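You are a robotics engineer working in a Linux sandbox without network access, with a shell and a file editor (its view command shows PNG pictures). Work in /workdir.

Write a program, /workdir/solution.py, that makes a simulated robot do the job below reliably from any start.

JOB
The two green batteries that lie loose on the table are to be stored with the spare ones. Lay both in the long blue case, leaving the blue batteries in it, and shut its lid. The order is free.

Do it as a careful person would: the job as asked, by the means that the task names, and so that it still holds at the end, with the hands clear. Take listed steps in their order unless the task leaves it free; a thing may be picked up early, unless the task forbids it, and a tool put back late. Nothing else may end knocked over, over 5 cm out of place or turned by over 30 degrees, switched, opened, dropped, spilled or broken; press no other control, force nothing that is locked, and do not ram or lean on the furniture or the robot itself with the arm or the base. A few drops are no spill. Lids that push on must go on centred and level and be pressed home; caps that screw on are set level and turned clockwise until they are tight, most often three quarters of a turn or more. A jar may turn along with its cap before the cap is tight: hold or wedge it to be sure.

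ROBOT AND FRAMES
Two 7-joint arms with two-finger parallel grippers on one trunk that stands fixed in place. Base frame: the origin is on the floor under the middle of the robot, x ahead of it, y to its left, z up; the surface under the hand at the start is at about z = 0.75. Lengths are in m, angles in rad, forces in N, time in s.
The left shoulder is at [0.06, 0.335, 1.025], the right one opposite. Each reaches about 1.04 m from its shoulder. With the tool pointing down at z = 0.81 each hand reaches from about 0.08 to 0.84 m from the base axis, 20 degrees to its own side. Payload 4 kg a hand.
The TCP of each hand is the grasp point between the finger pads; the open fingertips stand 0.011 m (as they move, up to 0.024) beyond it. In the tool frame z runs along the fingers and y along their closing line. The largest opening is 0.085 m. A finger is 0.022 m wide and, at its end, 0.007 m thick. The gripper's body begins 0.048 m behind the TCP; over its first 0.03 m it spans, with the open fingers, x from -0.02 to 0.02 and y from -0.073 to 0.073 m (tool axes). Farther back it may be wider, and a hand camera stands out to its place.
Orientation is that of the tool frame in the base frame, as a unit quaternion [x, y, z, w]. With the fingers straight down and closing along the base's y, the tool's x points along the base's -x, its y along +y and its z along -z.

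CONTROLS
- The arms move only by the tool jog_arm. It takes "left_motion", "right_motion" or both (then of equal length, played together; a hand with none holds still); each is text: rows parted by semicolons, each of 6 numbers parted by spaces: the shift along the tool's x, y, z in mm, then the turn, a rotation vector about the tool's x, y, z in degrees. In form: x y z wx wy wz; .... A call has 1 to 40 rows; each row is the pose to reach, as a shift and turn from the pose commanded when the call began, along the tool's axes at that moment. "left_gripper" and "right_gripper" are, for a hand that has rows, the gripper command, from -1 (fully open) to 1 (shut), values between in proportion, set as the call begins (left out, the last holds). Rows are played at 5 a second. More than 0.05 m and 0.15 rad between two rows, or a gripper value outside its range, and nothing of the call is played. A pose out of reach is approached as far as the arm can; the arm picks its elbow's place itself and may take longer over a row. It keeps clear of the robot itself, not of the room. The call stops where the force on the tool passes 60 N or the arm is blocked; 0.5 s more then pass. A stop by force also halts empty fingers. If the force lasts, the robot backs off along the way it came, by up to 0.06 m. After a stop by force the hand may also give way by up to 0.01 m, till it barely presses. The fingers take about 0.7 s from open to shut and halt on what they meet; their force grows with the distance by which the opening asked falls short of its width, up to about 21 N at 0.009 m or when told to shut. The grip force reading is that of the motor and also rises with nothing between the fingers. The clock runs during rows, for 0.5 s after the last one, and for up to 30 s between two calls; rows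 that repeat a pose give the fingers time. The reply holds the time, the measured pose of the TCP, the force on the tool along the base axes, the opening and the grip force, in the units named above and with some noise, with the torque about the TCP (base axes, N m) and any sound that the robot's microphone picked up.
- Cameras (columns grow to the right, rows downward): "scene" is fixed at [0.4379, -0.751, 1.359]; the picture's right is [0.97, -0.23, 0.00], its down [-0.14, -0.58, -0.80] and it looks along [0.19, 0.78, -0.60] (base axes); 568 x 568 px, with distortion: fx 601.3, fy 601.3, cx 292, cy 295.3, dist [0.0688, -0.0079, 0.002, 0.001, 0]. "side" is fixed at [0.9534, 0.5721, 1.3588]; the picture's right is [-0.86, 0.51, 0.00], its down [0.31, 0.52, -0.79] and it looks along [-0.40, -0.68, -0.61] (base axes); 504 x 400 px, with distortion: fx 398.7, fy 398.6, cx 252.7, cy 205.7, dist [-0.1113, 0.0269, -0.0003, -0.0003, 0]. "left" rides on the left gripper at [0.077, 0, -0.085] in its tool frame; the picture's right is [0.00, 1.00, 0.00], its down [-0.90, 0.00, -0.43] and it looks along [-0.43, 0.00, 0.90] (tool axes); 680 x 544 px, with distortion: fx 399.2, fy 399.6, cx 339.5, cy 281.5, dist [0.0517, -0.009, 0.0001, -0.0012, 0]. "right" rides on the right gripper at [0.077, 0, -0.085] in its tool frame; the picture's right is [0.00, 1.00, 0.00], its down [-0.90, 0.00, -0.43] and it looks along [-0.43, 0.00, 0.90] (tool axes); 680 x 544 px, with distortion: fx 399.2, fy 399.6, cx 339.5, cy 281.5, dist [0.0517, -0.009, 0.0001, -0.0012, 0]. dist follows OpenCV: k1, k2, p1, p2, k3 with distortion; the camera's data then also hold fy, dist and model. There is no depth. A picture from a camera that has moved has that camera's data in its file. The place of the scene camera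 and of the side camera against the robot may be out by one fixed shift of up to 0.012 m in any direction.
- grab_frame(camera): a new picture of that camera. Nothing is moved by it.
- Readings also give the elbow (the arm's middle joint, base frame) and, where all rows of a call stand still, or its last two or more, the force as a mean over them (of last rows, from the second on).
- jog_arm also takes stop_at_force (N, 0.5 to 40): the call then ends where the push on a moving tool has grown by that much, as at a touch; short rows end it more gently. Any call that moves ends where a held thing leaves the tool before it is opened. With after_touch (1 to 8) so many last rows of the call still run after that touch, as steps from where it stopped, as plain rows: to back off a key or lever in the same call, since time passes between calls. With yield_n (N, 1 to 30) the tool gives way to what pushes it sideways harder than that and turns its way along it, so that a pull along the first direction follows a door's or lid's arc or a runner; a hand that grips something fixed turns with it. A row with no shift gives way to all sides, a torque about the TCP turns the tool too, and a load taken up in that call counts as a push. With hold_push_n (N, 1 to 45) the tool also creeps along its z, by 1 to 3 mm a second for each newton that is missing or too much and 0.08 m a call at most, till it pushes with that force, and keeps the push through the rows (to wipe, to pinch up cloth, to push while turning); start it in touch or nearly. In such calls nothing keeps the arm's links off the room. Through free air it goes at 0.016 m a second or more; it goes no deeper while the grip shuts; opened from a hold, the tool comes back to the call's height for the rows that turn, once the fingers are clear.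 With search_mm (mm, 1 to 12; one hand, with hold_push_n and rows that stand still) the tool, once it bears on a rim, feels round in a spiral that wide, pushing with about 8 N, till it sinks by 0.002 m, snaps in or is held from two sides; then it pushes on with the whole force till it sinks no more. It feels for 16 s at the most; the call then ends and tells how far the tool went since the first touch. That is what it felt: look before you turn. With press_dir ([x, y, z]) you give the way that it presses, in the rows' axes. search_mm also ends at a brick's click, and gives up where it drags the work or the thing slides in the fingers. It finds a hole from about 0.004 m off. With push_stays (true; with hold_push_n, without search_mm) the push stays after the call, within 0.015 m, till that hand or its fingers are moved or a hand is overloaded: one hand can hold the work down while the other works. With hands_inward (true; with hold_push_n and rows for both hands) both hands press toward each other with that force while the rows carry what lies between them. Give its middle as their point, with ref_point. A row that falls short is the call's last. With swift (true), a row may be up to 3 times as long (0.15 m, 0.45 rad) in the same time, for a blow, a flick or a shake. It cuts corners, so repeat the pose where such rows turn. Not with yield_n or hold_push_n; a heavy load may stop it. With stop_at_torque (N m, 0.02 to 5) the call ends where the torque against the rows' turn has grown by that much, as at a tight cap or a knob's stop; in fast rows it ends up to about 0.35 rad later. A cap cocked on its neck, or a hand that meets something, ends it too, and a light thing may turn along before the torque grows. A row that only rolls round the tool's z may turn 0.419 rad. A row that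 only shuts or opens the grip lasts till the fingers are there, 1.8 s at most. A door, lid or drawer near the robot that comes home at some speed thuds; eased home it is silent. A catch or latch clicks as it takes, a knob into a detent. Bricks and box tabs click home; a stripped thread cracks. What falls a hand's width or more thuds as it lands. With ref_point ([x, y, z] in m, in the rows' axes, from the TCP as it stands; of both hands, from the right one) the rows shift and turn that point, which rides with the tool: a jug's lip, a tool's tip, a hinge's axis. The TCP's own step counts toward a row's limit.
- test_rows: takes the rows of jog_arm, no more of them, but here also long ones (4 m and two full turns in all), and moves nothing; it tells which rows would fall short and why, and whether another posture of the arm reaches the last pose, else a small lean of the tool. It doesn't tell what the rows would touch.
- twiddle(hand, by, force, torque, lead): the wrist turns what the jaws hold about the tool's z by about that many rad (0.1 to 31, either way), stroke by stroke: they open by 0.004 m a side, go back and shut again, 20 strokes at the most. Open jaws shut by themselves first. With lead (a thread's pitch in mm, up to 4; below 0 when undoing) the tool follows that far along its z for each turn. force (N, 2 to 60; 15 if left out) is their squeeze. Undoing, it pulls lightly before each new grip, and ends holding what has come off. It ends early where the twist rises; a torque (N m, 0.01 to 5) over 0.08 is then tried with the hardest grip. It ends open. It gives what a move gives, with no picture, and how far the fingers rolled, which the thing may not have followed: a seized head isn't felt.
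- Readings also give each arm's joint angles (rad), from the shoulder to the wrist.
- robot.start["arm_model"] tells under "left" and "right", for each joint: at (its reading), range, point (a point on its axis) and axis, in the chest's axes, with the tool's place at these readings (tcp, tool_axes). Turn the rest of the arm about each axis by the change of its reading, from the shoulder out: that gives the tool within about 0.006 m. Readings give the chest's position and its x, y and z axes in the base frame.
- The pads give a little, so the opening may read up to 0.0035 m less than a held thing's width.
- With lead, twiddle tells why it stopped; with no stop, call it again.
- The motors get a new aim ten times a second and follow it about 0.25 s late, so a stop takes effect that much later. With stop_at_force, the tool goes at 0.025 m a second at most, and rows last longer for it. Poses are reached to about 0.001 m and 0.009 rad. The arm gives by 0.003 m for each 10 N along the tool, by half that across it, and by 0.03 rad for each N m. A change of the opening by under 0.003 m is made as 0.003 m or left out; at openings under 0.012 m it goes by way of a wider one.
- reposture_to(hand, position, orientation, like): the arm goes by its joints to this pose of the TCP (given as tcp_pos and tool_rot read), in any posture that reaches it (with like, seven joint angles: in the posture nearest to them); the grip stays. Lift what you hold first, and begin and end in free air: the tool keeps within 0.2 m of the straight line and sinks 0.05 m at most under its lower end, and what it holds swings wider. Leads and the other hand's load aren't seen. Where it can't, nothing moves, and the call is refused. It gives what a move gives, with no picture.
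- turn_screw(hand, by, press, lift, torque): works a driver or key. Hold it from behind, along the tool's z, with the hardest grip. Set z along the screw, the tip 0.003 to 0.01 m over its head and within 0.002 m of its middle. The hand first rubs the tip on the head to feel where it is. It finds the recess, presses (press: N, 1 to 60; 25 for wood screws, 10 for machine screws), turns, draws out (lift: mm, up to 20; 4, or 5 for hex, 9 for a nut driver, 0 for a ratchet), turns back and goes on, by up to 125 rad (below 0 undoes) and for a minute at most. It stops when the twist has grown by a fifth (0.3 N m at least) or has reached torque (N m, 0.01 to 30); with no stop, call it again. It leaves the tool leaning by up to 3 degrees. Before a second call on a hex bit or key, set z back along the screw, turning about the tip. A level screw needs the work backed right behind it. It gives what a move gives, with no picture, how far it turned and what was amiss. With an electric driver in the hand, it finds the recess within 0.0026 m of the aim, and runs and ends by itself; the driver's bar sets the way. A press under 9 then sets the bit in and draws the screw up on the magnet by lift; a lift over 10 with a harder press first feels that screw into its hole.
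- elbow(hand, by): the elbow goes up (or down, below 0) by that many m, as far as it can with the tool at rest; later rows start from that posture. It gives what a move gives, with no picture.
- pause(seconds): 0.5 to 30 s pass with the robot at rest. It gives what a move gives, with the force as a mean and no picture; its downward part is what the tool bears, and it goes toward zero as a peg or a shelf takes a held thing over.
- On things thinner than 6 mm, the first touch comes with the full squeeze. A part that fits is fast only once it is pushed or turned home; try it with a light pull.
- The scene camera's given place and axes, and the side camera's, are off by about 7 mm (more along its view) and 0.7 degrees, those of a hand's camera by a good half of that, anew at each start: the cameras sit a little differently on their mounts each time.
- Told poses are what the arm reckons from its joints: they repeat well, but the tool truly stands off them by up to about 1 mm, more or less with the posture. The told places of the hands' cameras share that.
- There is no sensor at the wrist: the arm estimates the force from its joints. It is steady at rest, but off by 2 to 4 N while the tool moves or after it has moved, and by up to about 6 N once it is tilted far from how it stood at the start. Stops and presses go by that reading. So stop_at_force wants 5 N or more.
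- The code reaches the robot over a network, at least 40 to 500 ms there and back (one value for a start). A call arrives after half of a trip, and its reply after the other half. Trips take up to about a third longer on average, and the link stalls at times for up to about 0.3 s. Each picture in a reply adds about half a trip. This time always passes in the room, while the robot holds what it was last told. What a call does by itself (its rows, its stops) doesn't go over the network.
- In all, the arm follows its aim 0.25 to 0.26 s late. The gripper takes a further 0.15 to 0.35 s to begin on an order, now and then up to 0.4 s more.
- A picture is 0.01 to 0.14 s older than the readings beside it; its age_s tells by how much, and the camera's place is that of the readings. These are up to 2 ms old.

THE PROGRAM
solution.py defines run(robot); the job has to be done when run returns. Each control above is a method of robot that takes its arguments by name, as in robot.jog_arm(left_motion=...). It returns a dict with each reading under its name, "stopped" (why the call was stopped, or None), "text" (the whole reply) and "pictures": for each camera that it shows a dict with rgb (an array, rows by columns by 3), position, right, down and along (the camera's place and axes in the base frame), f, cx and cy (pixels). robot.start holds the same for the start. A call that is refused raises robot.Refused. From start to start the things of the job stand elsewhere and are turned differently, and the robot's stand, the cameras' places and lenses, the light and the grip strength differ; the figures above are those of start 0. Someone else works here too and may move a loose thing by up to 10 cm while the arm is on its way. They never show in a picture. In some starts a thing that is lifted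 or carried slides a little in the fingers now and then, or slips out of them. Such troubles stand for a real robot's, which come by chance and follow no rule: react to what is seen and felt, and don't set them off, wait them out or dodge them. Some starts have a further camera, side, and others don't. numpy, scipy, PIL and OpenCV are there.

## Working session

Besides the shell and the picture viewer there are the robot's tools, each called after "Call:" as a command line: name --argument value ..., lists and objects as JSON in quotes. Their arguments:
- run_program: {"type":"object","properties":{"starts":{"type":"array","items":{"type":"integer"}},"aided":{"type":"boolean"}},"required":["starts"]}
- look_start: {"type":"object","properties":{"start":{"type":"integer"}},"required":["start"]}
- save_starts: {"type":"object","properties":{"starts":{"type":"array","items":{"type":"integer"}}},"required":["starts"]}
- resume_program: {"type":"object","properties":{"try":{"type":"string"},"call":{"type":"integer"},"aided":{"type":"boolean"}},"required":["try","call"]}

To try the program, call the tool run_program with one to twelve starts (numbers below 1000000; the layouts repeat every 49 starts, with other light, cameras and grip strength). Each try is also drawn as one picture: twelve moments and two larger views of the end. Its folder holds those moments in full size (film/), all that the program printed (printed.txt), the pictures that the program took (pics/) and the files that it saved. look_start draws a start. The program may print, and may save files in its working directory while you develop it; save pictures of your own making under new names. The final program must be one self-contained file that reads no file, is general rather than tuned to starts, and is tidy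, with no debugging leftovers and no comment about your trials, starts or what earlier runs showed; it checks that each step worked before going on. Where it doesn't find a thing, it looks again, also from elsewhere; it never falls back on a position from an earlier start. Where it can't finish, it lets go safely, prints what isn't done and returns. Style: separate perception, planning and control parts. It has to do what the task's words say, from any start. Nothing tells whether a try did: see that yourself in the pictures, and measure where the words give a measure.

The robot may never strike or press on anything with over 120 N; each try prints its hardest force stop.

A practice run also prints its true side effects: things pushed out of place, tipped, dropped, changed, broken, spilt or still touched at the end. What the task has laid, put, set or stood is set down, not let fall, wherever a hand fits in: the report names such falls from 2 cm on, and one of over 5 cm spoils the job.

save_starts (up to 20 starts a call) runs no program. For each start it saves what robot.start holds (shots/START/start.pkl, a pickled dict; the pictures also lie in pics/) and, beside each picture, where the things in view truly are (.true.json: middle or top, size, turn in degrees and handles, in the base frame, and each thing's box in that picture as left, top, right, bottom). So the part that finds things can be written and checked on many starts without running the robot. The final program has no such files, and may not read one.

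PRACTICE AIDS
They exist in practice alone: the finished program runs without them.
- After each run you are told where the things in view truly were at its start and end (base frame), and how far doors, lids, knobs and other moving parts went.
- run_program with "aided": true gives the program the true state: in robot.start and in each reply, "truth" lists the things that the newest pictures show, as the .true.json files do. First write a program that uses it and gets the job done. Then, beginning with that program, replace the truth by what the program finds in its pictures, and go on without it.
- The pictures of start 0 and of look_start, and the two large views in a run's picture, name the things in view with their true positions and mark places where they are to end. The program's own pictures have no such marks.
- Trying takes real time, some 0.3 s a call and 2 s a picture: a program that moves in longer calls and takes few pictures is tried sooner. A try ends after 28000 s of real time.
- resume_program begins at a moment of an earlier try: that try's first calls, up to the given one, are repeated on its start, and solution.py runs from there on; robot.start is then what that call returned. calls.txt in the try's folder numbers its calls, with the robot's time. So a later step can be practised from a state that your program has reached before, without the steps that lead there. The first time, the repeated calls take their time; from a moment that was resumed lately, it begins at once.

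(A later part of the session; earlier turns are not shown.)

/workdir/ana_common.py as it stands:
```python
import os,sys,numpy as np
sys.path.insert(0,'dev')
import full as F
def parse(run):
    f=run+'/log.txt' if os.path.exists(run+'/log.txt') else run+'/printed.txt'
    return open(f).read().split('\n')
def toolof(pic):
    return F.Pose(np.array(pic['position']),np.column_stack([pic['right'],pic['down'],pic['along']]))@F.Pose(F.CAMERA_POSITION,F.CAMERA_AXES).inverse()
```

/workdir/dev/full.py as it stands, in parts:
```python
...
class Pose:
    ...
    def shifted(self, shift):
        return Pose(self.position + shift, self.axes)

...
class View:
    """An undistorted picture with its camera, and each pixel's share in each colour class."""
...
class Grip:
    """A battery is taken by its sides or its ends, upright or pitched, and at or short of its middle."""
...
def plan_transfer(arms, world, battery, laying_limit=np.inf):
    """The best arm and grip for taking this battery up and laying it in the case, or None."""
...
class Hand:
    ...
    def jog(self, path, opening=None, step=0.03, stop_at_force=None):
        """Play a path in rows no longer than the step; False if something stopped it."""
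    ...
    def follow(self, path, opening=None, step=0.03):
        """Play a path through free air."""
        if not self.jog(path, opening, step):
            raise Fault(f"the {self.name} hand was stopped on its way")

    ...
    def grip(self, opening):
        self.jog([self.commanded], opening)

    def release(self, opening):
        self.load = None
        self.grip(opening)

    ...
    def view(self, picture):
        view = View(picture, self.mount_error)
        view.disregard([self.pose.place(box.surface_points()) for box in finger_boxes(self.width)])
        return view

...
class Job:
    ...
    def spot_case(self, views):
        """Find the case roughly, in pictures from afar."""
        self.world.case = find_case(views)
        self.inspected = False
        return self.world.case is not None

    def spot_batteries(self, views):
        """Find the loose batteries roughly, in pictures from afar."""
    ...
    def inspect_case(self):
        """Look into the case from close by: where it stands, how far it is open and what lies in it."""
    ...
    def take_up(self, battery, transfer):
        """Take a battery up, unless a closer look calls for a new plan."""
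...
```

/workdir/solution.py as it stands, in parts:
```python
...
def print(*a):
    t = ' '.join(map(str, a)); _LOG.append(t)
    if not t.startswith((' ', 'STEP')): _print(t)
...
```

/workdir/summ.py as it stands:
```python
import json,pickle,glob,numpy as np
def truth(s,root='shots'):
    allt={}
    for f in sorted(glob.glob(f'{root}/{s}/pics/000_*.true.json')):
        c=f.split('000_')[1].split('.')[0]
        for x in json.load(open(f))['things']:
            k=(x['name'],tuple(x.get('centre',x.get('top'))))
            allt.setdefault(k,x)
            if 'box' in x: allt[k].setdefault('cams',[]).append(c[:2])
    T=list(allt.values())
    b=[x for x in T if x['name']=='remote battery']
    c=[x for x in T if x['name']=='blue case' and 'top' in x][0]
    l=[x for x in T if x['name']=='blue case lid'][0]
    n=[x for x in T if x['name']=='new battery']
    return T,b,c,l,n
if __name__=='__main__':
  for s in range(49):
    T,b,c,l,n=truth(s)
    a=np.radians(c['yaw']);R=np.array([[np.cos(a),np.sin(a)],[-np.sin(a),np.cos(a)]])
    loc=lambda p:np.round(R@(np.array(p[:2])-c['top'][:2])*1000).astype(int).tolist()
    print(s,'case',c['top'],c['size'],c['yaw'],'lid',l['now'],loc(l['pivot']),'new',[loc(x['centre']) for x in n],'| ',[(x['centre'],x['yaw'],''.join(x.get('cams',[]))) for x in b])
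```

```bash
cd /workdir && python ana3.py 'runs/009*' 'runs/010*' -a 2>&1 | tail -90; cat runs/010_start1072/log.txt | cut -c1-230 | head -90
```

```text
009_start10 p10 e0 o0.0 4s along -0.5 down 0.3 | 15s along 0.4 down -0.2 | 19s along 0.8 down 0.3 | end 24s
009_start10 p0 e0 o0.013 4s along 0.2 down 0.8 | 16s along -0.3 down 0.3 | 20s along -0.6 down 0.5 | end 25s
009_start11 p0 e0 o0.0 3s along -0.4 down 0.4 | 11s along -0.4 down 0.2 | 14s along -0.6 down 0.1 | end 19s
009_start11 p15 e0 o0.013 3s along 1.8 down -0.2 | 16s along 0.6 down 0.5 | 19s along 1.1 down -0.2 | end 23s
009_start12 p10 e0 o0.0 3s along 0.4 down 0.4 | 9s along -0.3 down 0.7 | 12s along -0.1 down -0.1 | end 17s
009_start12 p-10 e0 o0.0 3s along -0.7 down -0.5 | 7s along -1.1 down -0.8 | 10s along -0.6 down -1.0 | end 15s
009_start13 p36 e1 o0.0 3s along 1.0 down 0.5 | 8s along 0.9 down 0.5 | 11s along 1.4 down 0.6 | end 15s
009_start13 p-10 e0 o0.0 3s along 0.4 down 0.0 | 13s along 1.3 down -0.3 | 16s along 1.3 down 0.0 | end 20s
009_start13 p36 e1 o0.0 3s along 0.1 down 0.5 | 10s along 0.5 down 0.1 | 13s along 0.1 down 0.2 | end 18s
009_start13 p-10 e0 o0.0 3s along -1.7 down -0.1 | 15s along -0.1 down -0.4 | 18s along 0.1 down -0.2 | end 22s
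009_start14 p20 e0 o0.0 3s along -1.0 down 0.2 | 5s along -0.4 down 0.5 | 8s along -0.8 down 0.4 | end 12s
009_start14 p30 e0 o0.0 3s along -1.2 down 1.1 | 14s along -1.3 down 0.5 | 17s along -1.3 down 1.1 | end 21s
009_start15 p-10 e0 o0.0 3s along -1.4 down 0.7 | 11s along -2.1 down 0.0 | 14s along -1.4 down 0.4 | end 18s
009_start15 p30 e0 o0.013 3s along 2.2 down 1.9 | 12s along 1.0 down 2.7 | 16s along 0.9 down 2.5 | end 21s
009_start16 p30 e0 o0.0 4s along -2.1 down 1.1 | 16s along -0.3 down 3.0 | 20s along -0.2 down 5.0 | end 25s
009_start16 p20 e0 o0.0 3s along 1.0 down 0.4 | 13s along 2.4 down 2.5 | 16s along 1.9 down 4.0 | end 22s
009_start17 p39 e0 o0.0 4s along -0.9 down -0.1 | 21s along -0.4 down 0.3 | 25s along -0.2 down 0.4 | end 30s
009_start17 p39 e0 o0.0 4s along 0.6 down -0.4 | 20s along 0.6 down 1.8 | 24s along 0.6 down 2.2 | end 30s
009_start18 p-10 e0 o0.0 3s along 0.6 down -0.0 | 6s along -0.0 down 0.1 | 8s along 0.3 down 0.9 | end 13s
009_start18 p20 e0 o0.0 3s along -0.2 down -0.9 | 12s along -0.9 down -0.4 | 15s along -0.3 down -0.2 | end 20s
009_start7 p20 e0 o0.0 3s along -0.1 down 0.6 | 12s along -0.8 down 0.3 | 15s along -1.0 down 0.8 | end 19s
009_start7 p47 e0 o0.0 4s along 0.5 down -0.3 | 7s along 0.5 down -0.2 | 10s along 1.2 down -0.7 | end 15s
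009_start8 p0 e1 o0.0 3s along 1.3 down 0.0 | 8s along 1.1 down -0.6 | 11s along 1.0 down -0.2 | end 16s
009_start8 p-10 e0 o0.0 3s along 1.5 down -0.4 | 22s along 2.6 down -0.2 | 25s along 2.0 down -0.3 | end 30s
009_start8 p47 e0 o0.0 4s along -0.2 down -0.2 | 9s along -1.1 down 2.2 | 12s along -1.5 down 2.1 | end 17s
009_start9 p15 e0 o0.013 4s along -0.5 down 0.2 | 16s along -0.1 down 1.9 | 19s along 0.3 down 1.7 | end 24s
009_start9 p-10 e0 o0.0 4s along 1.5 down -0.7 | 15s along -0.1 down -1.1 | 18s along 0.2 down -1.1 | end 23s
010_start1048 p10 e0 o0.0 3s along -1.2 down -0.4 | 14s along -1.6 down 0.0 | 17s along -1.1 down 0.0 | end 22s
010_start1048 p20 e0 o0.0 3s along -0.7 down 0.1 | 12s along -1.1 down -0.2 | 15s along -0.9 down -0.0 | end 20s
010_start1049 p30 e0 o0.0 4s along 0.2 down 1.0 | 10s along 0.6 down 1.6 | 15s along 0.2 down 1.7 | end 20s
010_start1049 p30 e0 o0.0 4s along 0.4 down 0.7 | 16s along 0.6 down 1.3 | 19s along -0.2 down 1.2 | end 25s
010_start1049 p30 e0 o0.0 4s along -1.9 down -0.8 | 12s along -1.7 down 0.4 | 16s along -2.3 down -0.5 | end 21s
010_start1050 p0 e0 o0.0 3s along -0.5 down -0.3 | 14s along -0.1 down 0.1 | 17s along -0.3 down 0.6 | end 21s
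010_start1050 p0 e0 o0.0 3s along -1.0 down -0.1 | 9s along -1.0 down -0.8 | 12s along -1.2 down -0.8 | end 16s
010_start1050 p0 e0 o0.0 3s along -0.2 down 0.1 | 7s along -0.5 down 0.5 | 10s along -0.3 down 0.6 | end 15s
010_start1051 p30 e0 o0.0 3s along -1.1 down -0.4 | 14s along -0.9 down -0.3 | 17s along -1.0 down -0.5 | end 22s
010_start1051 p39 e0 o0.0 3s along -2.4 down 0.4 | 19s along -1.7 down 0.4 | 22s along -2.5 down 0.2 | end 26s
010_start1052 p0 e0 o0.0 3s along -0.3 down 0.3 | 14s along -0.2 down -0.2 | 17s along -1.2 down 0.2 | end 21s
010_start1052 p39 e0 o0.0 4s along 0.2 down -0.4 | 22s along -0.9 down -0.5 | 25s along -0.9 down -0.7 | end 29s
010_start1052 p45 e0 o0.013 4s along 0.0 down -0.1 | 15s along 0.7 down -0.4 | 18s along -0.4 down -0.3 | end 22s
010_start1053 p30 e0 o0.0 3s along -0.1 down -0.3 | 15s along 1.5 down -0.7 | 18s along 1.0 down -0.2 | end 23s
010_start1053 p20 e0 o0.0 3s along -2.0 down -0.4 | 8s along -2.2 down -0.6 | 11s along -2.1 down -0.2 | end 16s
010_start1060 p-10 e0 o0.0 3s along -1.6 down 0.8 | 16s along -0.8 down 2.2 | 20s along -1.2 down 1.6 | end 26s
010_start1060 p-10 e0 o0.0 3s along -2.4 down -0.5 | 17s along -1.0 down 0.6 | 20s along -1.0 down -0.4 | end 25s
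010_start1065 p10 e0 o0.0 3s along -1.7 down 0.9 | 9s along -2.0 down 0.1 | 12s along -1.3 down 0.7 | end 16s
010_start1065 p36 e1 o0.0 3s along -0.6 down 0.0 | 10s along 1.0 down 2.3 | 13s along 0.8 down 2.0 | end 17s
010_start1065 p10 e0 o0.0 3s along -1.9 down 0.0 | 10s along -1.5 down -1.3 | 13s along -2.4 down -1.1 | end 17s
010_start1071 p0 e0 o0.0 3s along -1.1 down -0.2 | 16s along -1.4 down 0.3 | 19s along -1.8 down -0.5 | end 23s
010_start1071 p0 e0 o0.0 3s along -1.5 down -0.8 | 17s along -0.7 down -0.9 | 20s along -0.7 down -0.6 | end 25s
010_start1071 p15 e0 o0.013 3s along 0.0 down -0.3 | 14s along -0.2 down -0.1 | 17s along -0.9 down 0.4 | end 22s
010_start1072 p10 e0 o0.0 4s along -0.8 down 3.1 | 12s along -1.5 down 6.2 | end 15s
010_start1072 p54 e0 o0.0 4s along 0.4 down 1.0 | 15s along 1.8 down 0.8 | 19s along 1.8 down 0.7 | end 25s
010_start1072 p-10 e0 o0.0 4s along -0.9 down 0.5 | 21s along -0.5 down 0.8 | 25s along -0.3 down 0.0 | end 30s
010_start1073 p-10 e0 o0.0 3s along -0.2 down 0.5 | 8s along 0.6 down 1.3 | 10s along -0.5 down 1.6 | end 14s
010_start1073 p20 e0 o0.0 3s along 1.8 down 0.4 | 10s along 1.5 down 0.5 | 12s along 1.6 down 0.6 | end 16s
010_start1074 p20 e0 o0.0 3s along -1.7 down -0.3 | 9s along -0.9 down -0.2 | 9s along -0.9 down -0.5 | 11s along -1.2 down 0.1 | 14s along -1.2 down -0.7 | end 18s
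 find_case: 0.6503 0.2526 y174.1 lid 80.0 (0.3s)
 find_batteries: ['[0.92  0.009 0.757] y-130 m1.00', '[0.6893 0.1393 0.757 ] y-53 m0.92'] (0.1s)
 find_batteries: [] (0.0s)
 find_batteries: [] (0.0s)
 find_batteries: ['[0.9038 0.0042 0.757 ] y-132 m1.00', '[0.6701 0.1371 0.757 ] y-61 m1.00'] (0.1s)
STEP stored 0 loose ['[0.6701 0.1371 0.757 ] y-61', '[0.9038 0.0042 0.757 ] y-132'] inspected False carrier None
  #1 t10.0 repo r [0.3193, -0.4604, 1.0548] F[-1.4, -1.0, 1.4] w0.0852 q[-0.3, -0.0, 0.2, 1.9, 0.0, 1.3, 0.5]  
  #2 t11.1 jog_ r [0.3194, -0.4604, 1.0548] F[-1.4, -1.0, 1.3] w0.0852 q[-0.3, -0.0, 0.2, 1.9, 0.0, 1.3, 0.5]  
  #3 t13.9 repo l [0.6468, 0.2585, 0.9498] F[0.5, 0.4, 0.5] w0.0852 q[0.2, 0.8, 0.0, 0.9, 0.1, 1.5, -2.3]  
  #4 t15.4 jog_ l [0.6467, 0.2587, 0.8999] F[1.1, 1.2, 1.8] w0.0852 q[0.2, 0.9, 0.1, 1.0, 0.1, 1.4, -2.3]  
  #5 shot 0 left remote[0.913, 0.009, 0.757]y-129.0 remote[0.683, 0.139, 0.757]y-55.0 blue c[0.648, 0.217, 0.809]y79.9 blue c[0.652, 0.253, 0.76]y174.0
 note_case 0.6518 0.2524 y173.9 lid 79.4 m0.99
 find_batteries: ['[0.6828 0.1393 0.757 ] y-56 m1.00'] (0.0s)
STEP stored 0 loose ['[0.6828 0.1393 0.757 ] y-56', '[0.9038 0.0042 0.757 ] y-132'] inspected True carrier None
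 plan_transfer: pitch 10 ends False over 0.0 limit 4.1 left cost 0.2 goal [0.6808 0.1422 0.7772] tilt 10 reach 0.611 (1.1s)
 home_in left cost 0.2 goal [0.6808 0.1422 0.7772] tilt 10 reach 0.611
  #6 t18.6 jog_ l [0.6464, 0.2592, 0.9504] F[1.5, 1.2, -0.3] w0.0852 q[0.2, 0.8, 0.1, 0.9, 0.1, 1.5, -2.3]  
  #7 t28.5 repo l [0.6717, 0.1561, 0.9499] F[-0.3, 1.1, 2.3] w0.0852 q[0.2, 0.8, -0.1, 1.0, -0.0, 1.2, 0.8]  
  #8 t29.9 jog_ l [0.6713, 0.1558, 0.8996] F[0.9, 0.2, 2.0] w0.0341 q[0.2, 0.8, -0.1, 1.1, -0.0, 1.1, 0.8]  
  #9 shot 1 left remote[0.913, 0.009, 0.757]y-129.0 remote[0.683, 0.139, 0.757]y-55.0 blue c[0.648, 0.217, 0.809]y79.9 blue c[0.652, 0.253, 0.76]y174.0
 find_batteries: ['[0.684 0.138 0.757] y-55 m1.00'] (0.0s)
  #10 t31.7 jog_ l [0.6732, 0.1548, 0.8996] F[0.6, 1.0, 0.9] w0.0341 q[0.2, 0.8, -0.1, 1.1, -0.0, 1.1, 0.7]  
  #11 t33.6 jog_ l [0.6826, 0.1406, 0.8051] F[-0.7, 1.1, 0.8] w0.0341 q[0.2, 0.9, -0.1, 1.2, -0.0, 0.9, 0.7]  
  #12 shot 2 left remote[0.913, 0.009, 0.757]y-129.0 remote[0.683, 0.139, 0.757]y-55.0 blue c[0.648, 0.217, 0.809]y79.9 blue c[0.652, 0.253, 0.76]y174.0
 find_batteries: ['[0.6837 0.1377 0.757 ] y-56 m1.00'] (0.0s)
  #13 t37.5 jog_ l [0.6819, 0.1404, 0.7775] F[0.9, 2.2, 0.9] w0.0341 q[0.2, 1.0, -0.1, 1.2, -0.0, 0.8, 0.8]  
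  #14 t39.1 jog_ l [0.6817, 0.1405, 0.7773] F[0.8, 2.3, 0.9] w0.0139 q[0.2, 1.0, -0.1, 1.2, -0.0, 0.8, 0.8]  
  #15 t40.5 jog_ l [0.6815, 0.1405, 0.8051] F[-0.1, 1.3, 0.5] w0.0139 q[0.2, 0.9, -0.1, 1.2, -0.0, 0.9, 0.7]  
  #16 t42.9 jog_ l [0.6724, 0.1543, 0.9003] F[0.3, 0.8, -0.1] w0.0139 q[0.2, 0.8, -0.1, 1.1, -0.0, 1.1, 0.7]  
STEP stored 0 loose ['[0.9038 0.0042 0.757 ] y-132'] inspected True carrier left
  #17 shot 3 left remote[0.913, 0.009, 0.757]y-129.0 remote[0.674, 0.152, 0.877]y-56.0 blue c[0.648, 0.217, 0.809]y79.9 blue c[0.652, 0.253, 0.76]y174.0
 find_held: [ 0.2  0.  22. ] [0.98 0.   0.22] m1.00 world [0.6746 0.151  0.8786] y-56 (0.0s)
 home_in left cost 1.0 goal [0.5927 0.2638 0.783 ] tilt 13 reach 0.543
  #18 t45.2 jog_ l [0.6725, 0.1545, 0.9492] F[0.1, 0.8, 1.4] w0.0139 q[0.2, 0.8, -0.1, 1.0, -0.0, 1.2, 0.7]  
  #19 t49.3 repo l [0.5948, 0.2838, 0.9504] F[-0.3, 1.6, 1.0] w0.0139 q[-0.1, 0.6, -0.1, 1.3, -0.2, 1.2, 1.8]  
  #20 t50.6 jog_ l [0.5947, 0.2834, 0.8994] F[-0.8, 1.0, 0.9] w0.0137 q[-0.1, 0.7, -0.1, 1.4, -0.2, 1.1, 1.8]  
  #21 shot 4 left remote[0.913, 0.009, 0.757]y-129.0 remote[0.594, 0.28, 0.874]y-96.0 blue c[0.648, 0.217, 0.809]y79.9 blue c[0.652, 0.253, 0.76]y174.0
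 find_held: [ 1.2  0.  22. ] [0.98 0.   0.22] m1.00 world [0.594  0.2774 0.8782] y-96 (0.0s)
 note_case 0.6520 0.2524 y174.2 lid 79.4 m0.98
  #22 t52.5 jog_ l [0.5948, 0.2834, 0.8998] F[-1.1, 1.2, 0.4] w0.0137 q[-0.1, 0.7, -0.1, 1.4, -0.2, 1.1, 1.8]  
  #23 t54.1 jog_ l [0.594, 0.2714, 0.8423] F[-0.6, 0.1, 0.9] w0.0 q[-0.1, 0.8, -0.1, 1.4, -0.2, 1.0, 1.8] stopped in row 4 (left hand): the held thing left the tool; the commanded pose is now the measured one {'stopped in row 4 (l
Trying again: the left hand was stopped on its way.
STEP stored 0 loose ['[0.9038 0.0042 0.757 ] y-132'] inspected True carrier left
  #24 t55.8 jog_ l [0.5946, 0.2842, 0.9002] F[1.1, 0.5, -0.3] w0.0 q[-0.1, 0.7, -0.1, 1.4, -0.2, 1.1, 1.8]  
Trying again: the battery has slipped out of the fingers.
STEP stored 0 loose [] inspected False carrier None
  #25 t57.1 jog_ l [0.5949, 0.2842, 0.9499] F[1.1, 1.6, -0.4] w0.0 q[-0.1, 0.6, -0.1, 1.3, -0.2, 1.2, 1.8]  
  #26 t69.8 repo l [0.6479, 0.2587, 0.9501] F[-0.8, -0.2, 0.6] w0.0 q[0.2, 0.8, 0.0, 0.9, 0.1, 1.5, -2.3]  
  #27 t71.7 jog_ l [0.6482, 0.2589, 0.9001] F[-0.9, 1.8, 0.5] w0.0852 q[0.2, 0.9, 0.1, 1.0, 0.1, 1.4, -2.3]  
  #28 shot 5 left remote[0.913, 0.009, 0.757]y-129.0 remote[0.586, 0.252, 0.761]y-116.0 blue c[0.648, 0.218, 0.809]y80.0 blue c[0.652, 0.254, 0.76]y174.0
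 note_case 0.6513 0.2534 y173.5 lid 79.7 m0.99
 find_batteries: ['[0.5849 0.2523 0.761 ] y-116 m1.00'] (0.0s)
STEP stored 1 loose [] inspected True carrier None
  #29 t73.8 jog_ l [0.6485, 0.2586, 0.9499] F[-0.1, 0.7, -0.7] w0.0852 q[0.2, 0.8, 0.1, 0.9, 0.1, 1.5, -2.3]  
  #30 t82.8 repo l [0.3198, 0.46, 1.0549] F[-0.7, 0.7, 1.3] w0.0852 q[-0.4, -0.0, 0.0, 1.9, 0.0, 1.3, 0.5]  
  #31 t83.9 jog_ l [0.3199, 0.4601, 1.0548] F[-0.4, 0.7, 1.5] w0.0852 q[-0.4, -0.0, 0.0, 1.9, 0.0, 1.3, 0.5]  
  #32 shot 6 scene remote[0.913, 0.009, 0.757]y-129.0 remote[0.586, 0.252, 0.761]y-116.0 blue c[0.648, 0.218, 0.809]y80.0
  #33 shot 7 side remote[0.913, 0.009, 0.757]y-129.0 remote[0.586, 0.252, 0.761]y-116.0 blue c[0.648, 0.218, 0.809]y80.0
 find_batteries: ['[0.9193 0.0079 0.757 ] y-127 m1.00', '[0.5877 0.2542 0.761 ] y-114 m0.69'] (0.1s)
 find_batteries: ['[0.9041 0.0057 0.757 ] y-126 m1.00', '[0.5734 0.2539 0.761 ] y-121 m1.00'] (0.1s)
STEP stored 1 loose ['[0.9041 0.0057 0.757 ] y-126'] inspected True carrier None
 plan_transfer: pitch 54 ends False over 0.0 limit 0.0 right cost 1.8 goal [ 0.8973 -0.0036  0.7745] tilt 54 reach 0.704 (2.7s)
 home_in right cost 1.8 goal [ 0.8973 -0.0036  0.7745] tilt 54 reach 0.704
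  #34 t92.6 repo r [0.8506, -0.0671, 0.9499] F[1.0, -4.0, -0.9] w0.0852 q[0.1, 1.0, 0.0, 1.0, -1.1, 0.8, 1.5]  
  #35 t94.4 jog_ r [0.8506, -0.0676, 0.8996] F[0.7, -2.2, -1.1] w0.0341 q[0.1, 1.1, 0.0, 1.0, -1.2, 0.7, 1.6]  
  #36 shot 8 right remote[0.913, 0.009, 0.757]y-129.0 remote[0.586, 0.252, 0.761]y-116.0 blue c[0.648, 0.218, 0.809]y80.0 blue c[0.652, 0.254, 0.76]y174.0
 find_batteries: ['[0.9119 0.0114 0.757 ] y-127 m1.00'] (0.1s)
STEP stored 1 loose ['[0.9119 0.0114 0.757 ] y-127'] inspected True carrier None
 plan_transfer: pitch 54 ends False over 0.0 limit 0.0 right cost 1.9 goal [0.9032 0.0039 0.7745] tilt 54 reach 0.679 (2.3s)
 home_in right cost 1.9 goal [0.9032 0.0039 0.7745] tilt 54 reach 0.679
  #37 t99.1 jog_ r [0.8433, -0.0474, 0.8997] F[1.5, -2.9, 0.2] w0.0408 q[0.2, 1.0, -0.0, 1.2, -1.3, 0.4, 1.7]  
  #38 shot 9 right remote[0.913, 0.009, 0.757]y-129.0 remote[0.586, 0.252, 0.761]y-116.0 blue c[0.648, 0.218, 0.809]y80.0 blue c[0.652, 0.254, 0.76]y174.0
 find_batteries: ['[0.9124 0.0116 0.757 ] y-128 m1.00'] (0.0s)
  #39 t101.0 jog_ r [0.8428, -0.046, 0.8998] F[2.1, -3.4, 0.9] w0.0408 q[0.2, 1.0, -0.0, 1.2, -1.4, 0.4, 1.7]  
  #40 t103.5 jog_ r [0.9034, 0.0044, 0.8025] F[1.3, -2.1, 0.4] w0.0408 q[0.3, 1.3, 0.1, 0.8, -1.3, 0.4, 1.5]  
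  #41 shot 10 right remote[0.913, 0.009, 0.757]y-129.0 remote[0.586, 0.252, 0.761]y-116.0 blue c[0.648, 0.218, 0.809]y80.0 blue c[0.652, 0.254, 0.76]y174.0
 find_batteries: ['[0.9123 0.0095 0.757 ] y-128 m1.00'] (0.0s)
  #42 t107.4 jog_ r [0.9034, 0.0022, 0.7742] F[0.7, -2.0, 2.8] w0.0408 q[0.3, 1.3, 0.0, 0.8, -1.3, 0.4, 1.5]  
  #43 t109.1 jog_ r [0.9035, 0.0023, 0.7746] F[1.6, -1.1, 0.8] w0.0139 q[0.3, 1.3, 0.0, 0.8, -1.3, 0.4, 1.5]  
  #44 t110.5 jog_ r [0.9031, 0.0025, 0.8019] F[3.1, -1.2, 0.6] w0.0139 q[0.3, 1.3, 0.1, 0.8, -1.3, 0.4, 1.5]  
  #45 t113.2 jog_ r [0.8429, -0.0491, 0.8995] F[3.0, -0.9, -0.3] w0.0139 q[0.2, 1.0, -0.1, 1.2, -1.3, 0.4, 1.7]  
STEP stored 1 loose [] inspected True carrier right
  #46 shot 11 right remote[0.853, -0.042, 0.881]y-140.0 remote[0.586, 0.252, 0.761]y-116.0 blue c[0.648, 0.218, 0.809]y80.0 blue c[0.652, 0.254, 0.76]y174.0
 find_held: [-7.2  0.  21.1] [-0.59  0.   -0.81] m0.69 world [ 0.8526 -0.0408  0.8813] y-139 (0.0s)
 home_in right cost 1.4 goal [0.6189 0.0064 0.7758] tilt 54 reach 0.578
  #47 t115.4 jog_ r [0.8429, -0.0481, 0.9506] F[2.2, -2.0, 0.0] w0.0139 q[0.2, 0.9, 0.1, 1.2, -1.2, 0.5, 1.5]  
  #48 reposture_to REFUSED it found no way there; nothing moved
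  #49 t122.9 jog_ r [0.5513, 0.0448, 0.9502] F[3.0, -2.5, 0.1] w0.0139 q[1.6, 1.2, 1.3, 1.4, -0.2, 0.9, -1.3]  
  #50 t124.3 jog_ r [0.5514, 0.0447, 0.9] F[3.0, -2.2, 1.4] w0.0139 q[1.6, 1.2, 1.3, 1.4, -0.3, 0.9, -1.3]  
  #51 shot 12 right remote[0.563, 0.038, 0.881]y150.0 remote[0.586, 0.252, 0.761]y-116.0 blue c[0.648, 0.218, 0.809]y80.0 blue c[0.652, 0.254, 0.76]y174.0
```

```bash
cd /workdir && cp solution.py dev/solution_v1.py && cat dev/full.py > solution.py && cat >> solution.py <<'EOF'

def run(robot):
    global GRIPS
    GRIPS = [Grip(0.0, by_ends=True)]
    job = Job(robot)
    views = [job.hands[n].view(p) if n in job.hands else View(p) for n, p in robot.start["pictures"].items()]
    job.spot_case(views); job.spot_batteries(views); job.inspect_case()
    w = job.world
    for _ in range(3):
        tr = plan_transfer(job.arms, w, w.loose[0])
        job.take_up(w.loose[0], tr)
        if job.carrier: break
    hand = job.carrier
    print('width', hand.width)
    goal = hand.commanded
    move = tr.pick
    hand.follow(move.path[1:]); hand.release(0.07)
    base = hand.commanded
    for up in (0.004, 0.007, 0.009, 0.011):
        hand.follow([base.shifted(up * Z)], step=0.003)
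        hand.grip(0.0); w0 = hand.width
        hand.jog([base.shifted((up + 0.012) * Z)], step=0.003)
        r = robot.grab_frame(camera=hand.name)
        print(up, w0, hand.width, [x['centre'] for x in r['truth'] if x['name'] == 'remote battery'])
        hand.jog([base.shifted(up * Z)], step=0.003)
        hand.grip(0.07)
EOF
ls runs/010_start1072; python - <<'EOF'
import sys; sys.path.insert(0,'/workdir')
from summ import truth
import numpy as np
for s in range(49):
    T,b,c,l,n=truth(s)
    print(s, 'case',np.round(c['top'][:2],2),c['yaw'],'bat',[(round(x['centre'][0],2),round(x['centre'][1],2),x['yaw']) for x in b])
EOF
```

```text
calls.txt
film
film.png
log.txt
pics
printed.txt
shots.pkl
solution.py
start.pkl
0 case [ 0.58 -0.14] 173.0 bat [(0.77, -0.31, 136.0), (0.77, 0.23, 109.0)]
1 case [ 0.54 -0.05] 5.0 bat [(0.67, -0.17, -49.0), (0.8, 0.25, 179.0)]
2 case [ 0.74 -0.05] 50.0 bat [(0.82, -0.28, -132.0), (0.96, 0.22, -142.0)]
3 case [ 0.63 -0.09] 88.0 bat [(0.93, 0.03, 74.0), (0.62, 0.08, -6.0)]
4 case [0.93 0.  ] 109.0 bat [(0.73, -0.18, -114.0), (0.76, 0.19, 49.0)]
5 case [0.7  0.03] -119.0 bat [(0.69, -0.19, 68.0), (0.8, 0.41, 7.0)]
6 case [0.68 0.01] 164.0 bat [(0.83, -0.15, -27.0), (0.77, 0.25, -65.0)]
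7 case [0.81 0.15] -116.0 bat [(0.96, -0.15, 164.0), (0.69, 0.23, 61.0)]
8 case [0.58 0.16] -154.0 bat [(0.87, -0.18, 125.0), (0.66, 0.26, 3.0)]
9 case [0.56 0.19] 80.0 bat [(0.81, -0.08, -179.0), (0.78, 0.21, -164.0)]
10 case [0.65 0.04] 70.0 bat [(0.75, 0.0, -65.0), (0.77, 0.15, -18.0)]
11 case [ 0.76 -0.16] 130.0 bat [(0.64, -0.33, -73.0), (0.79, 0.21, -128.0)]
12 case [0.59 0.1 ] -106.0 bat [(0.74, -0.2, -39.0), (0.75, 0.18, 41.0)]
13 case [0.65 0.12] 77.0 bat [(0.87, -0.13, 85.0), (0.92, 0.16, 62.0)]
14 case [0.67 0.04] -64.0 bat [(0.83, -0.14, -149.0), (0.82, 0.09, -64.0)]
15 case [0.88 0.23] 30.0 bat [(0.71, -0.05, 165.0), (0.55, 0.33, 52.0)]
16 case [0.8  0.11] 178.0 bat [(0.64, -0.16, 10.0), (0.64, -0.05, 161.0)]
17 case [ 0.67 -0.17] -97.0 bat [(0.87, -0.18, 56.0), (0.79, -0.01, -91.0)]
18 case [0.72 0.07] -159.0 bat [(0.67, -0.28, -177.0), (0.75, 0.19, -59.0)]
19 case [ 0.78 -0.08] 78.0 bat [(0.67, -0.21, 96.0), (0.55, 0.42, 42.0)]
20 case [0.82 0.01] -27.0 bat [(0.74, -0.37, 84.0), (0.87, 0.13, -178.0)]
21 case [0.75 0.11] 90.0 bat [(0.68, -0.23, 13.0), (0.58, 0.21, -3.0)]
22 case [0.78 0.04] -32.0 bat [(0.65, -0.16, -45.0), (0.71, 0.36, -27.0)]
23 case [0.78 0.06] 20.0 bat [(0.69, -0.13, -154.0), (0.72, 0.34, 178.0)]
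24 case [0.66 0.11] 38.0 bat [(0.75, -0.21, 71.0), (0.85, 0.15, 151.0)]
25 case [ 0.59 -0.16] 48.0 bat [(0.65, -0.31, -18.0), (0.78, 0.22, -125.0)]
26 case [0.72 0.01] -78.0 bat [(0.61, -0.13, -69.0), (0.73, 0.38, 57.0)]
27 case [0.55 0.27] 112.0 bat [(0.64, 0.1, -102.0), (0.88, 0.31, 135.0)]
28 case [0.61 0.05] 73.0 bat [(0.69, -0.14, 96.0), (0.61, 0.21, 137.0)]
29 case [0.81 0.02] -37.0 bat [(0.66, -0.09, -23.0), (0.54, 0.21, 22.0)]
30 case [0.73 0.08] -81.0 bat [(0.64, -0.19, 6.0), (0.72, 0.23, -109.0)]
31 case [0.82 0.08] 35.0 bat [(0.66, 0.02, -77.0), (0.6, 0.12, -48.0)]
32 case [0.58 0.11] -174.0 bat [(0.68, -0.24, -128.0), (0.78, 0.33, -3.0)]
33 case [ 0.68 -0.02] -125.0 bat [(0.85, -0.09, 112.0), (0.79, 0.33, 76.0)]
34 case [ 0.65 -0.19] 176.0 bat [(0.8, -0.25, -125.0), (0.69, 0.23, -137.0)]
35 case [ 0.78 -0.06] -149.0 bat [(0.71, -0.2, 92.0), (0.67, 0.25, -113.0)]
36 case [0.77 0.08] 89.0 bat [(0.86, -0.23, -106.0), (0.57, 0.23, -15.0)]
37 case [ 0.58 -0.2 ] -6.0 bat [(0.6, -0.09, 166.0), (0.69, 0.36, -103.0)]
38 case [ 0.61 -0.14] 89.0 bat [(0.7, -0.28, 127.0), (0.59, 0.03, -91.0)]
39 case [ 0.76 -0.16] 35.0 bat [(0.67, 0.03, 89.0), (0.83, 0.2, -20.0)]
40 case [ 0.79 -0.04] -46.0 bat [(0.93, -0.2, -51.0), (0.84, 0.41, -25.0)]
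41 case [0.64 0.08] -161.0 bat [(0.74, -0.31, -122.0), (0.8, 0.01, -103.0)]
42 case [0.79 0.08] 133.0 bat [(0.7, -0.32, 155.0), (0.62, -0.02, -151.0)]
43 case [0.65 0.25] 174.0 bat [(0.91, 0.01, -129.0), (0.68, 0.14, -55.0)]
44 case [0.43 0.16] -142.0 bat [(0.58, -0.23, -145.0), (0.77, 0.23, 110.0)]
45 case [ 0.87 -0.04] 117.0 bat [(0.68, -0.07, 0.0), (0.74, 0.3, 158.0)]
46 case [ 0.85 -0.03] -18.0 bat [(0.72, -0.23, -45.0), (0.83, 0.2, -88.0)]
47 case [ 0.64 -0.08] -35.0 bat [(0.76, -0.15, -89.0), (0.91, 0.19, 79.0)]
48 case [0.77 0.03] -49.0 bat [(0.7, -0.28, 70.0), (0.64, 0.15, 161.0)]
```

Call:
run_program --starts '[1]' --aided true

```text
start 1: the program ran to its end; ended at 81 s after 44 calls; force stops 0; side effects: none; picture: runs/011_start1/film.png
truly, at the start (base frame, m): remote battery middle [0.667, -0.171, 0.757], turned -49.0 degrees; blue case top [0.54, -0.051, 0.754], turned 5.0 degrees; remote battery middle [0.798, 0.251, 0.757], turned 179.0 degrees; blue case lid middle [0.537, -0.015, 0.809], turned to 79.9 degrees (shut 0.0, open 95.0); new battery middle [0.476, -0.077, 0.761], turned 7.0 degrees; new battery middle [0.477, -0.061, 0.761], turned 4.0 degrees; new battery middle [0.481, -0.043, 0.761], turned -171.0 degrees; blue case middle [0.54, -0.051, 0.76], turned 5.0 degrees
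truly, at the end (base frame, m): remote battery middle [0.668, -0.172, 0.757], turned -48.0 degrees; blue case top [0.54, -0.051, 0.754], turned 5.0 degrees; remote battery middle [0.798, 0.251, 0.757], turned 179.0 degrees; blue case lid middle [0.537, -0.015, 0.809], turned to 79.9 degrees (shut 0.0, open 95.0); blue case middle [0.54, -0.051, 0.76], turned 5.0 degrees; new battery middle [0.476, -0.077, 0.761], turned 7.0 degrees; new battery middle [0.477, -0.061, 0.761], turned 4.0 degrees; new battery middle [0.481, -0.043, 0.761], turned -171.0 degrees; notebook middle [0.78, -0.43, 0.756], turned -6.0 degrees; battery tester middle [1.01, -0.35, 0.764], turned -102.0 degrees; pink case lid middle [1.014, 0.059, 0.777], turned to -0.0 degrees (shut 0.0, open 95.0); pink case middle [1.015, 0.059, 0.761], turned -94.0 degrees
truly, parts that move: blue case lid turns from 0 (shut) to 95 (open) degrees: 79.9 at the start, 79.9 to 79.9 on the way, 79.9 at the end; pink case lid turns from 0 (shut) to 95 (open) degrees: -0 at the start, -0 to -0 on the way, -0 at the end
width 0.0504
0.004 0.0504 0.0504 [[0.668, -0.171, 0.769], [0.798, 0.251, 0.757]]
0.007 0.0491 0.0491 [[0.669, -0.172, 0.769], [0.798, 0.251, 0.757]]
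0.009 0.0488 0.0488 [[0.669, -0.172, 0.769], [0.798, 0.251, 0.757]]
0.011 0.0488 0.0488 [[0.668, -0.172, 0.769], [0.798, 0.251, 0.757]]
```

```bash
cd /workdir && grep -n -A12 'plan_push' runs/010_start1074/log.txt | cut -c1-220 | sed -n 1,60p; grep -c 'plan_push' runs/0{08,09,10}*/log.txt; head -5 runs/010_start1074/calls.txt | cut -c1-300
```

```text
16: plan_push: left cost 1.6 goal [0.8933 0.0061 0.8309] tilt 43 reach 0.690 (0.0s)
17- home_in left cost 1.6 goal [0.8933 0.0061 0.8309] tilt 43 reach 0.690
18-  #6 t23.2 jog_ l [0.8695, 0.0216, 0.8996] F[1.5, -0.5, 1.9] w0.0 q[0.3, 1.1, 0.0, 0.9, -0.4, 0.5, 0.6]  
19-  #7 shot 1 left remote[0.678, -0.07, 0.757]y0.0 remote[0.744, 0.304, 0.757]y158.0 blue c[0.842, -0.056, 0.809]y79.9 blue c[0.874, -0.04, 0.76]y117.0
20- note_case 0.8746 -0.0412 y116.7 lid 79.4 m0.99
21-  #8 t24.5 jog_ l [0.8706, 0.0223, 0.9003] F[1.2, -1.3, -1.3] w0.0 q[0.3, 1.1, 0.0, 0.9, -0.4, 0.5, 0.6]  
22-  #9 t26.0 jog_ l [0.8934, 0.0065, 0.8592] F[1.4, -0.1, -0.2] w0.0 q[0.3, 1.2, 0.0, 0.7, -0.4, 0.6, 0.6]  
23-  #10 shot 2 left remote[0.678, -0.07, 0.757]y0.0 remote[0.744, 0.304, 0.757]y158.0 blue c[0.842, -0.056, 0.809]y79.9 blue c[0.874, -0.04, 0.76]y117.0
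24- note_case 0.8741 -0.0407 y116.7 lid 79.4 m0.99
25-  #11 t29.2 jog_ l [0.8931, 0.0072, 0.8309] F[2.0, -2.0, 2.5] w0.0 q[0.3, 1.2, 0.0, 0.7, -0.4, 0.5, 0.6]  
26-  #12 t33.2 jog_ l [0.8462, -0.0168, 0.8479] F[2.4, 0.5, -1.8] w0.0 q[0.4, 1.1, 0.0, 1.0, -0.4, 0.4, 0.6]  
27-  #13 t34.7 jog_ l [0.8932, 0.0079, 0.8307] F[0.7, 0.5, -0.3] w0.0 q[0.3, 1.2, 0.0, 0.7, -0.4, 0.5, 0.6]  
28-  #14 t36.5 jog_ l [0.8929, 0.0079, 0.8581] F[1.8, -0.2, 0.8] w0.0 q[0.3, 1.2, 0.0, 0.7, -0.4, 0.6, 0.5]  
--
37: plan_push: left cost 1.3 goal [0.9048 0.0147 0.8361] tilt 52 reach 0.666 (0.0s)
38- home_in left cost 1.3 goal [0.9048 0.0147 0.8361] tilt 52 reach 0.666
39-  #18 t44.3 jog_ l [0.8816, 0.0305, 0.9] F[-0.7, -0.8, 0.8] w0.0 q[0.2, 1.1, -0.2, 1.0, -0.5, 0.3, 0.8]  
40-  #19 shot 4 left remote[0.678, -0.07, 0.757]y0.0 remote[0.744, 0.304, 0.757]y158.0 blue c[0.84, -0.057, 0.809]y82.7 blue c[0.874, -0.04, 0.76]y117.0
41- note_case 0.8771 -0.0377 y116.7 lid 85.8 m0.96
42-  #20 t45.6 jog_ l [0.8803, 0.0321, 0.8996] F[2.3, -3.3, -0.1] w0.0 q[0.2, 1.1, -0.2, 1.0, -0.5, 0.2, 0.8]  
43-  #21 t46.9 jog_ l [0.904, 0.0167, 0.8643] F[-0.3, 0.1, 0.0] w0.0 q[0.2, 1.2, -0.2, 0.9, -0.5, 0.3, 0.8]  
44-  #22 shot 5 left remote[0.678, -0.07, 0.757]y0.0 remote[0.744, 0.304, 0.757]y158.0 blue c[0.84, -0.057, 0.809]y82.7 blue c[0.874, -0.04, 0.76]y117.0
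45- note_case 0.8776 -0.0392 y115.4 lid 85.8 m0.97
46-  #23 t50.2 jog_ l [0.9058, 0.0145, 0.8357] F[0.9, -1.2, 0.7] w0.0 q[0.2, 1.2, -0.2, 0.9, -0.5, 0.3, 0.8]  
47-  #24 t53.7 jog_ l [0.8596, -0.0082, 0.8457] F[1.4, -0.8, -0.9] w0.0 q[0.2, 1.1, -0.3, 1.1, -0.5, 0.1, 0.8]  
48-  #25 t55.2 jog_ l [0.9056, 0.0135, 0.8362] F[0.9, -0.3, -0.2] w0.0 q[0.2, 1.2, -0.2, 0.9, -0.5, 0.3, 0.9]  
49-  #26 t56.4 jog_ l [0.9057, 0.0142, 0.8639] F[2.2, 0.5, 0.0] w0.0 q[0.2, 1.2, -0.2, 0.9, -0.5, 0.3, 0.8]  
--
58: plan_push: left cost 1.2 goal [8.805e-01 7.000e-04 8.424e-01] tilt 43 reach 0.680 (0.1s)
59- home_in left cost 1.2 goal [8.805e-01 7.000e-04 8.424e-01] tilt 43 reach 0.680
60-  #30 t63.4 jog_ l [0.8638, 0.0114, 0.9006] F[-0.6, 0.9, -1.2] w0.0 q[0.3, 1.0, 0.0, 0.9, -0.4, 0.5, 0.5]  
61-  #31 shot 7 left remote[0.678, -0.07, 0.757]y0.0 remote[0.744, 0.304, 0.757]y158.0 blue c[0.84, -0.057, 0.809]y82.7 blue c[0.874, -0.04, 0.76]y117.0
62- note_case 0.8776 -0.0362 y116.9 lid 87.0 m0.93
63-  #32 t64.7 jog_ l [0.8617, 0.0135, 0.9005] F[1.1, -1.1, -0.3] w0.0 q[0.3, 1.0, 0.0, 0.9, -0.4, 0.5, 0.6]  
64-  #33 t65.9 jog_ l [0.8788, 0.0024, 0.8702] F[1.2, -0.4, 1.1] w0.0 q[0.3, 1.1, 0.0, 0.8, -0.4, 0.5, 0.5]  
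65-  #34 shot 8 left remote[0.678, -0.07, 0.757]y0.0 remote[0.744, 0.304, 0.757]y158.0 blue c[0.84, -0.057, 0.809]y82.7 blue c[0.874, -0.04, 0.76]y117.0
66- note_case 0.8776 -0.0352 y116.9 lid 87.0 m0.93
67-  #35 t69.2 jog_ l [0.8786, 0.0034, 0.842] F[0.5, 1.1, 1.5] w0.0 q[0.3, 1.2, 0.0, 0.8, -0.4, 0.5, 0.6]  
68-  #36 t71.9 jog_ l [0.8498, -0.0119, 0.8474] F[3.2, -1.9, -1.4] w0.0 q[0.4, 1.1, -0.0, 0.9, -0.4, 0.4, 0.6]  
69-  #37 t73.4 jog_ l [0.8783, 0.0035, 0.8419] F[0.7, -1.4, -1.3] w0.0 q[0.3, 1.2, 0.0, 0.8, -0.4, 0.5, 0.6]  
70-  #38 t74.5 jog_ l [0.8786, 0.0035, 0.87] F[2.3, -1.6, 0.0] w0.0 q[0.3, 1.1, 0.0, 0.8, -0.4, 0.5, 0.5]  
--
129: plan_push: left cost 1.3 goal [0.9079 0.0171 0.8317] tilt 52 reach 0.668 (0.1s)
130- home_in left cost 1.3 goal [0.9079 0.0171 0.8317] tilt 52 reach 0.668
131-  #72 t134.0 jog_ l [0.8811, 0.0343, 0.9006] F[1.8, -0.7, -0.6] w0.0 q[0.2, 1.0, -0.1, 1.0, -0.7, 0.3, 0.9]  
132-  #73 shot 18 left remote[0.861, -0.018, 0.761]y32.0 remote[0.744, 0.304, 0.757]y158.0 blue c[0.84, -0.057, 0.809]y83.3 blue c[0.874, -0.04, 0.76]y117.0
133- note_case 0.8746 -0.0397 y116.6 lid 83.5 m0.99
134-  #74 t135.3 jog_ l [0.8816, 0.0352, 0.9] F[0.9, -0.9, 0.6] w0.0 q[0.2, 1.0, -0.2, 1.0, -0.7, 0.3, 1.0]  
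135-  #75 t136.7 jog_ l [0.9079, 0.0175, 0.8597] F[2.7, -0.6, 0.7] w0.0 q[0.2, 1.2, -0.1, 0.9, -0.7, 0.3, 0.9]  
136-  #76 shot 19 left remote[0.861, -0.018, 0.761]y32.0 remote[0.744, 0.304, 0.757]y158.0 blue c[0.84, -0.057, 0.809]y83.3 blue c[0.874, -0.04, 0.76]y117.0
137- note_case 0.8741 -0.0402 y116.6 lid 83.5 m0.99
138-  #77 t140.0 jog_ l [0.9079, 0.0173, 0.8314] F[1.4, -0.9, 1.0] w0.0 q[0.2, 1.2, -0.2, 0.9, -0.7, 0.3, 1.0]  
139-  #78 t144.2 jog_ l [0.8551, -0.0097, 0.845] F[3.2, -0.4, -0.1] w0.0 q[0.2, 1.1, -0.3, 1.1, -0.7, 0.1, 1.0]  
140-  #79 t145.9 jog_ l [0.9069, 0.017, 0.8319] F[0.7, -3.5, 0.2] w0.0 q[0.2, 1.2, -0.2, 0.9, -0.6, 0.2, 0.9]  
141-  #80 t147.0 jog_ l [0.9074, 0.0173, 0.8595] F[3.4, -0.8, -0.3] w0.0 q[0.2, 1.2, -0.1, 0.9, -0.6, 0.3, 0.9]  
--
150: plan_push: left cost 1.3 goal [0.9078 0.0169 0.8322] tilt 52 reach 0.668 (0.1s)
151- home_in left cost 1.3 goal [0.9078 0.0169 0.8322] tilt 52 reach 0.668
152-  #84 t154.8 jog_ l [0.8819, 0.034, 0.9002] F[2.6, 0.4, -0.5] w0.0 q[0.2, 1.0, -0.1, 1.0, -0.7, 0.3, 1.0]  
153-  #85 shot 21 left remote[0.861, -0.018, 0.761]y32.0 remote[0.744, 0.304, 0.757]y158.0 blue c[0.84, -0.057, 0.809]y83.3 blue c[0.874, -0.04, 0.76]y117.0
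runs/009_start10/log.txt:1
runs/009_start11/log.txt:1
runs/009_start12/log.txt:1
runs/009_start13/log.txt:1
runs/009_start14/log.txt:1
runs/009_start15/log.txt:2
runs/009_start16/log.txt:1
runs/009_start17/log.txt:1
runs/009_start18/log.txt:1
runs/009_start7/log.txt:1
runs/009_start8/log.txt:1
runs/009_start9/log.txt:1
runs/010_start1048/log.txt:2
runs/010_start1049/log.txt:1
runs/010_start1050/log.txt:2
runs/010_start1051/log.txt:1
runs/010_start1052/log.txt:1
runs/010_start1053/log.txt:1
runs/010_start1060/log.txt:1
runs/010_start1065/log.txt:2
runs/010_start1071/log.txt:1
runs/010_start1072/log.txt:1
runs/010_start1073/log.txt:1
runs/010_start1074/log.txt:18
1 7.5 s reposture_to
2 8.4 s jog_arm
3 17.3 s reposture_to
4 18.4 s jog_arm
5 18.7 s grab_framegrep: runs/008*/log.txt: No such file or directory
```

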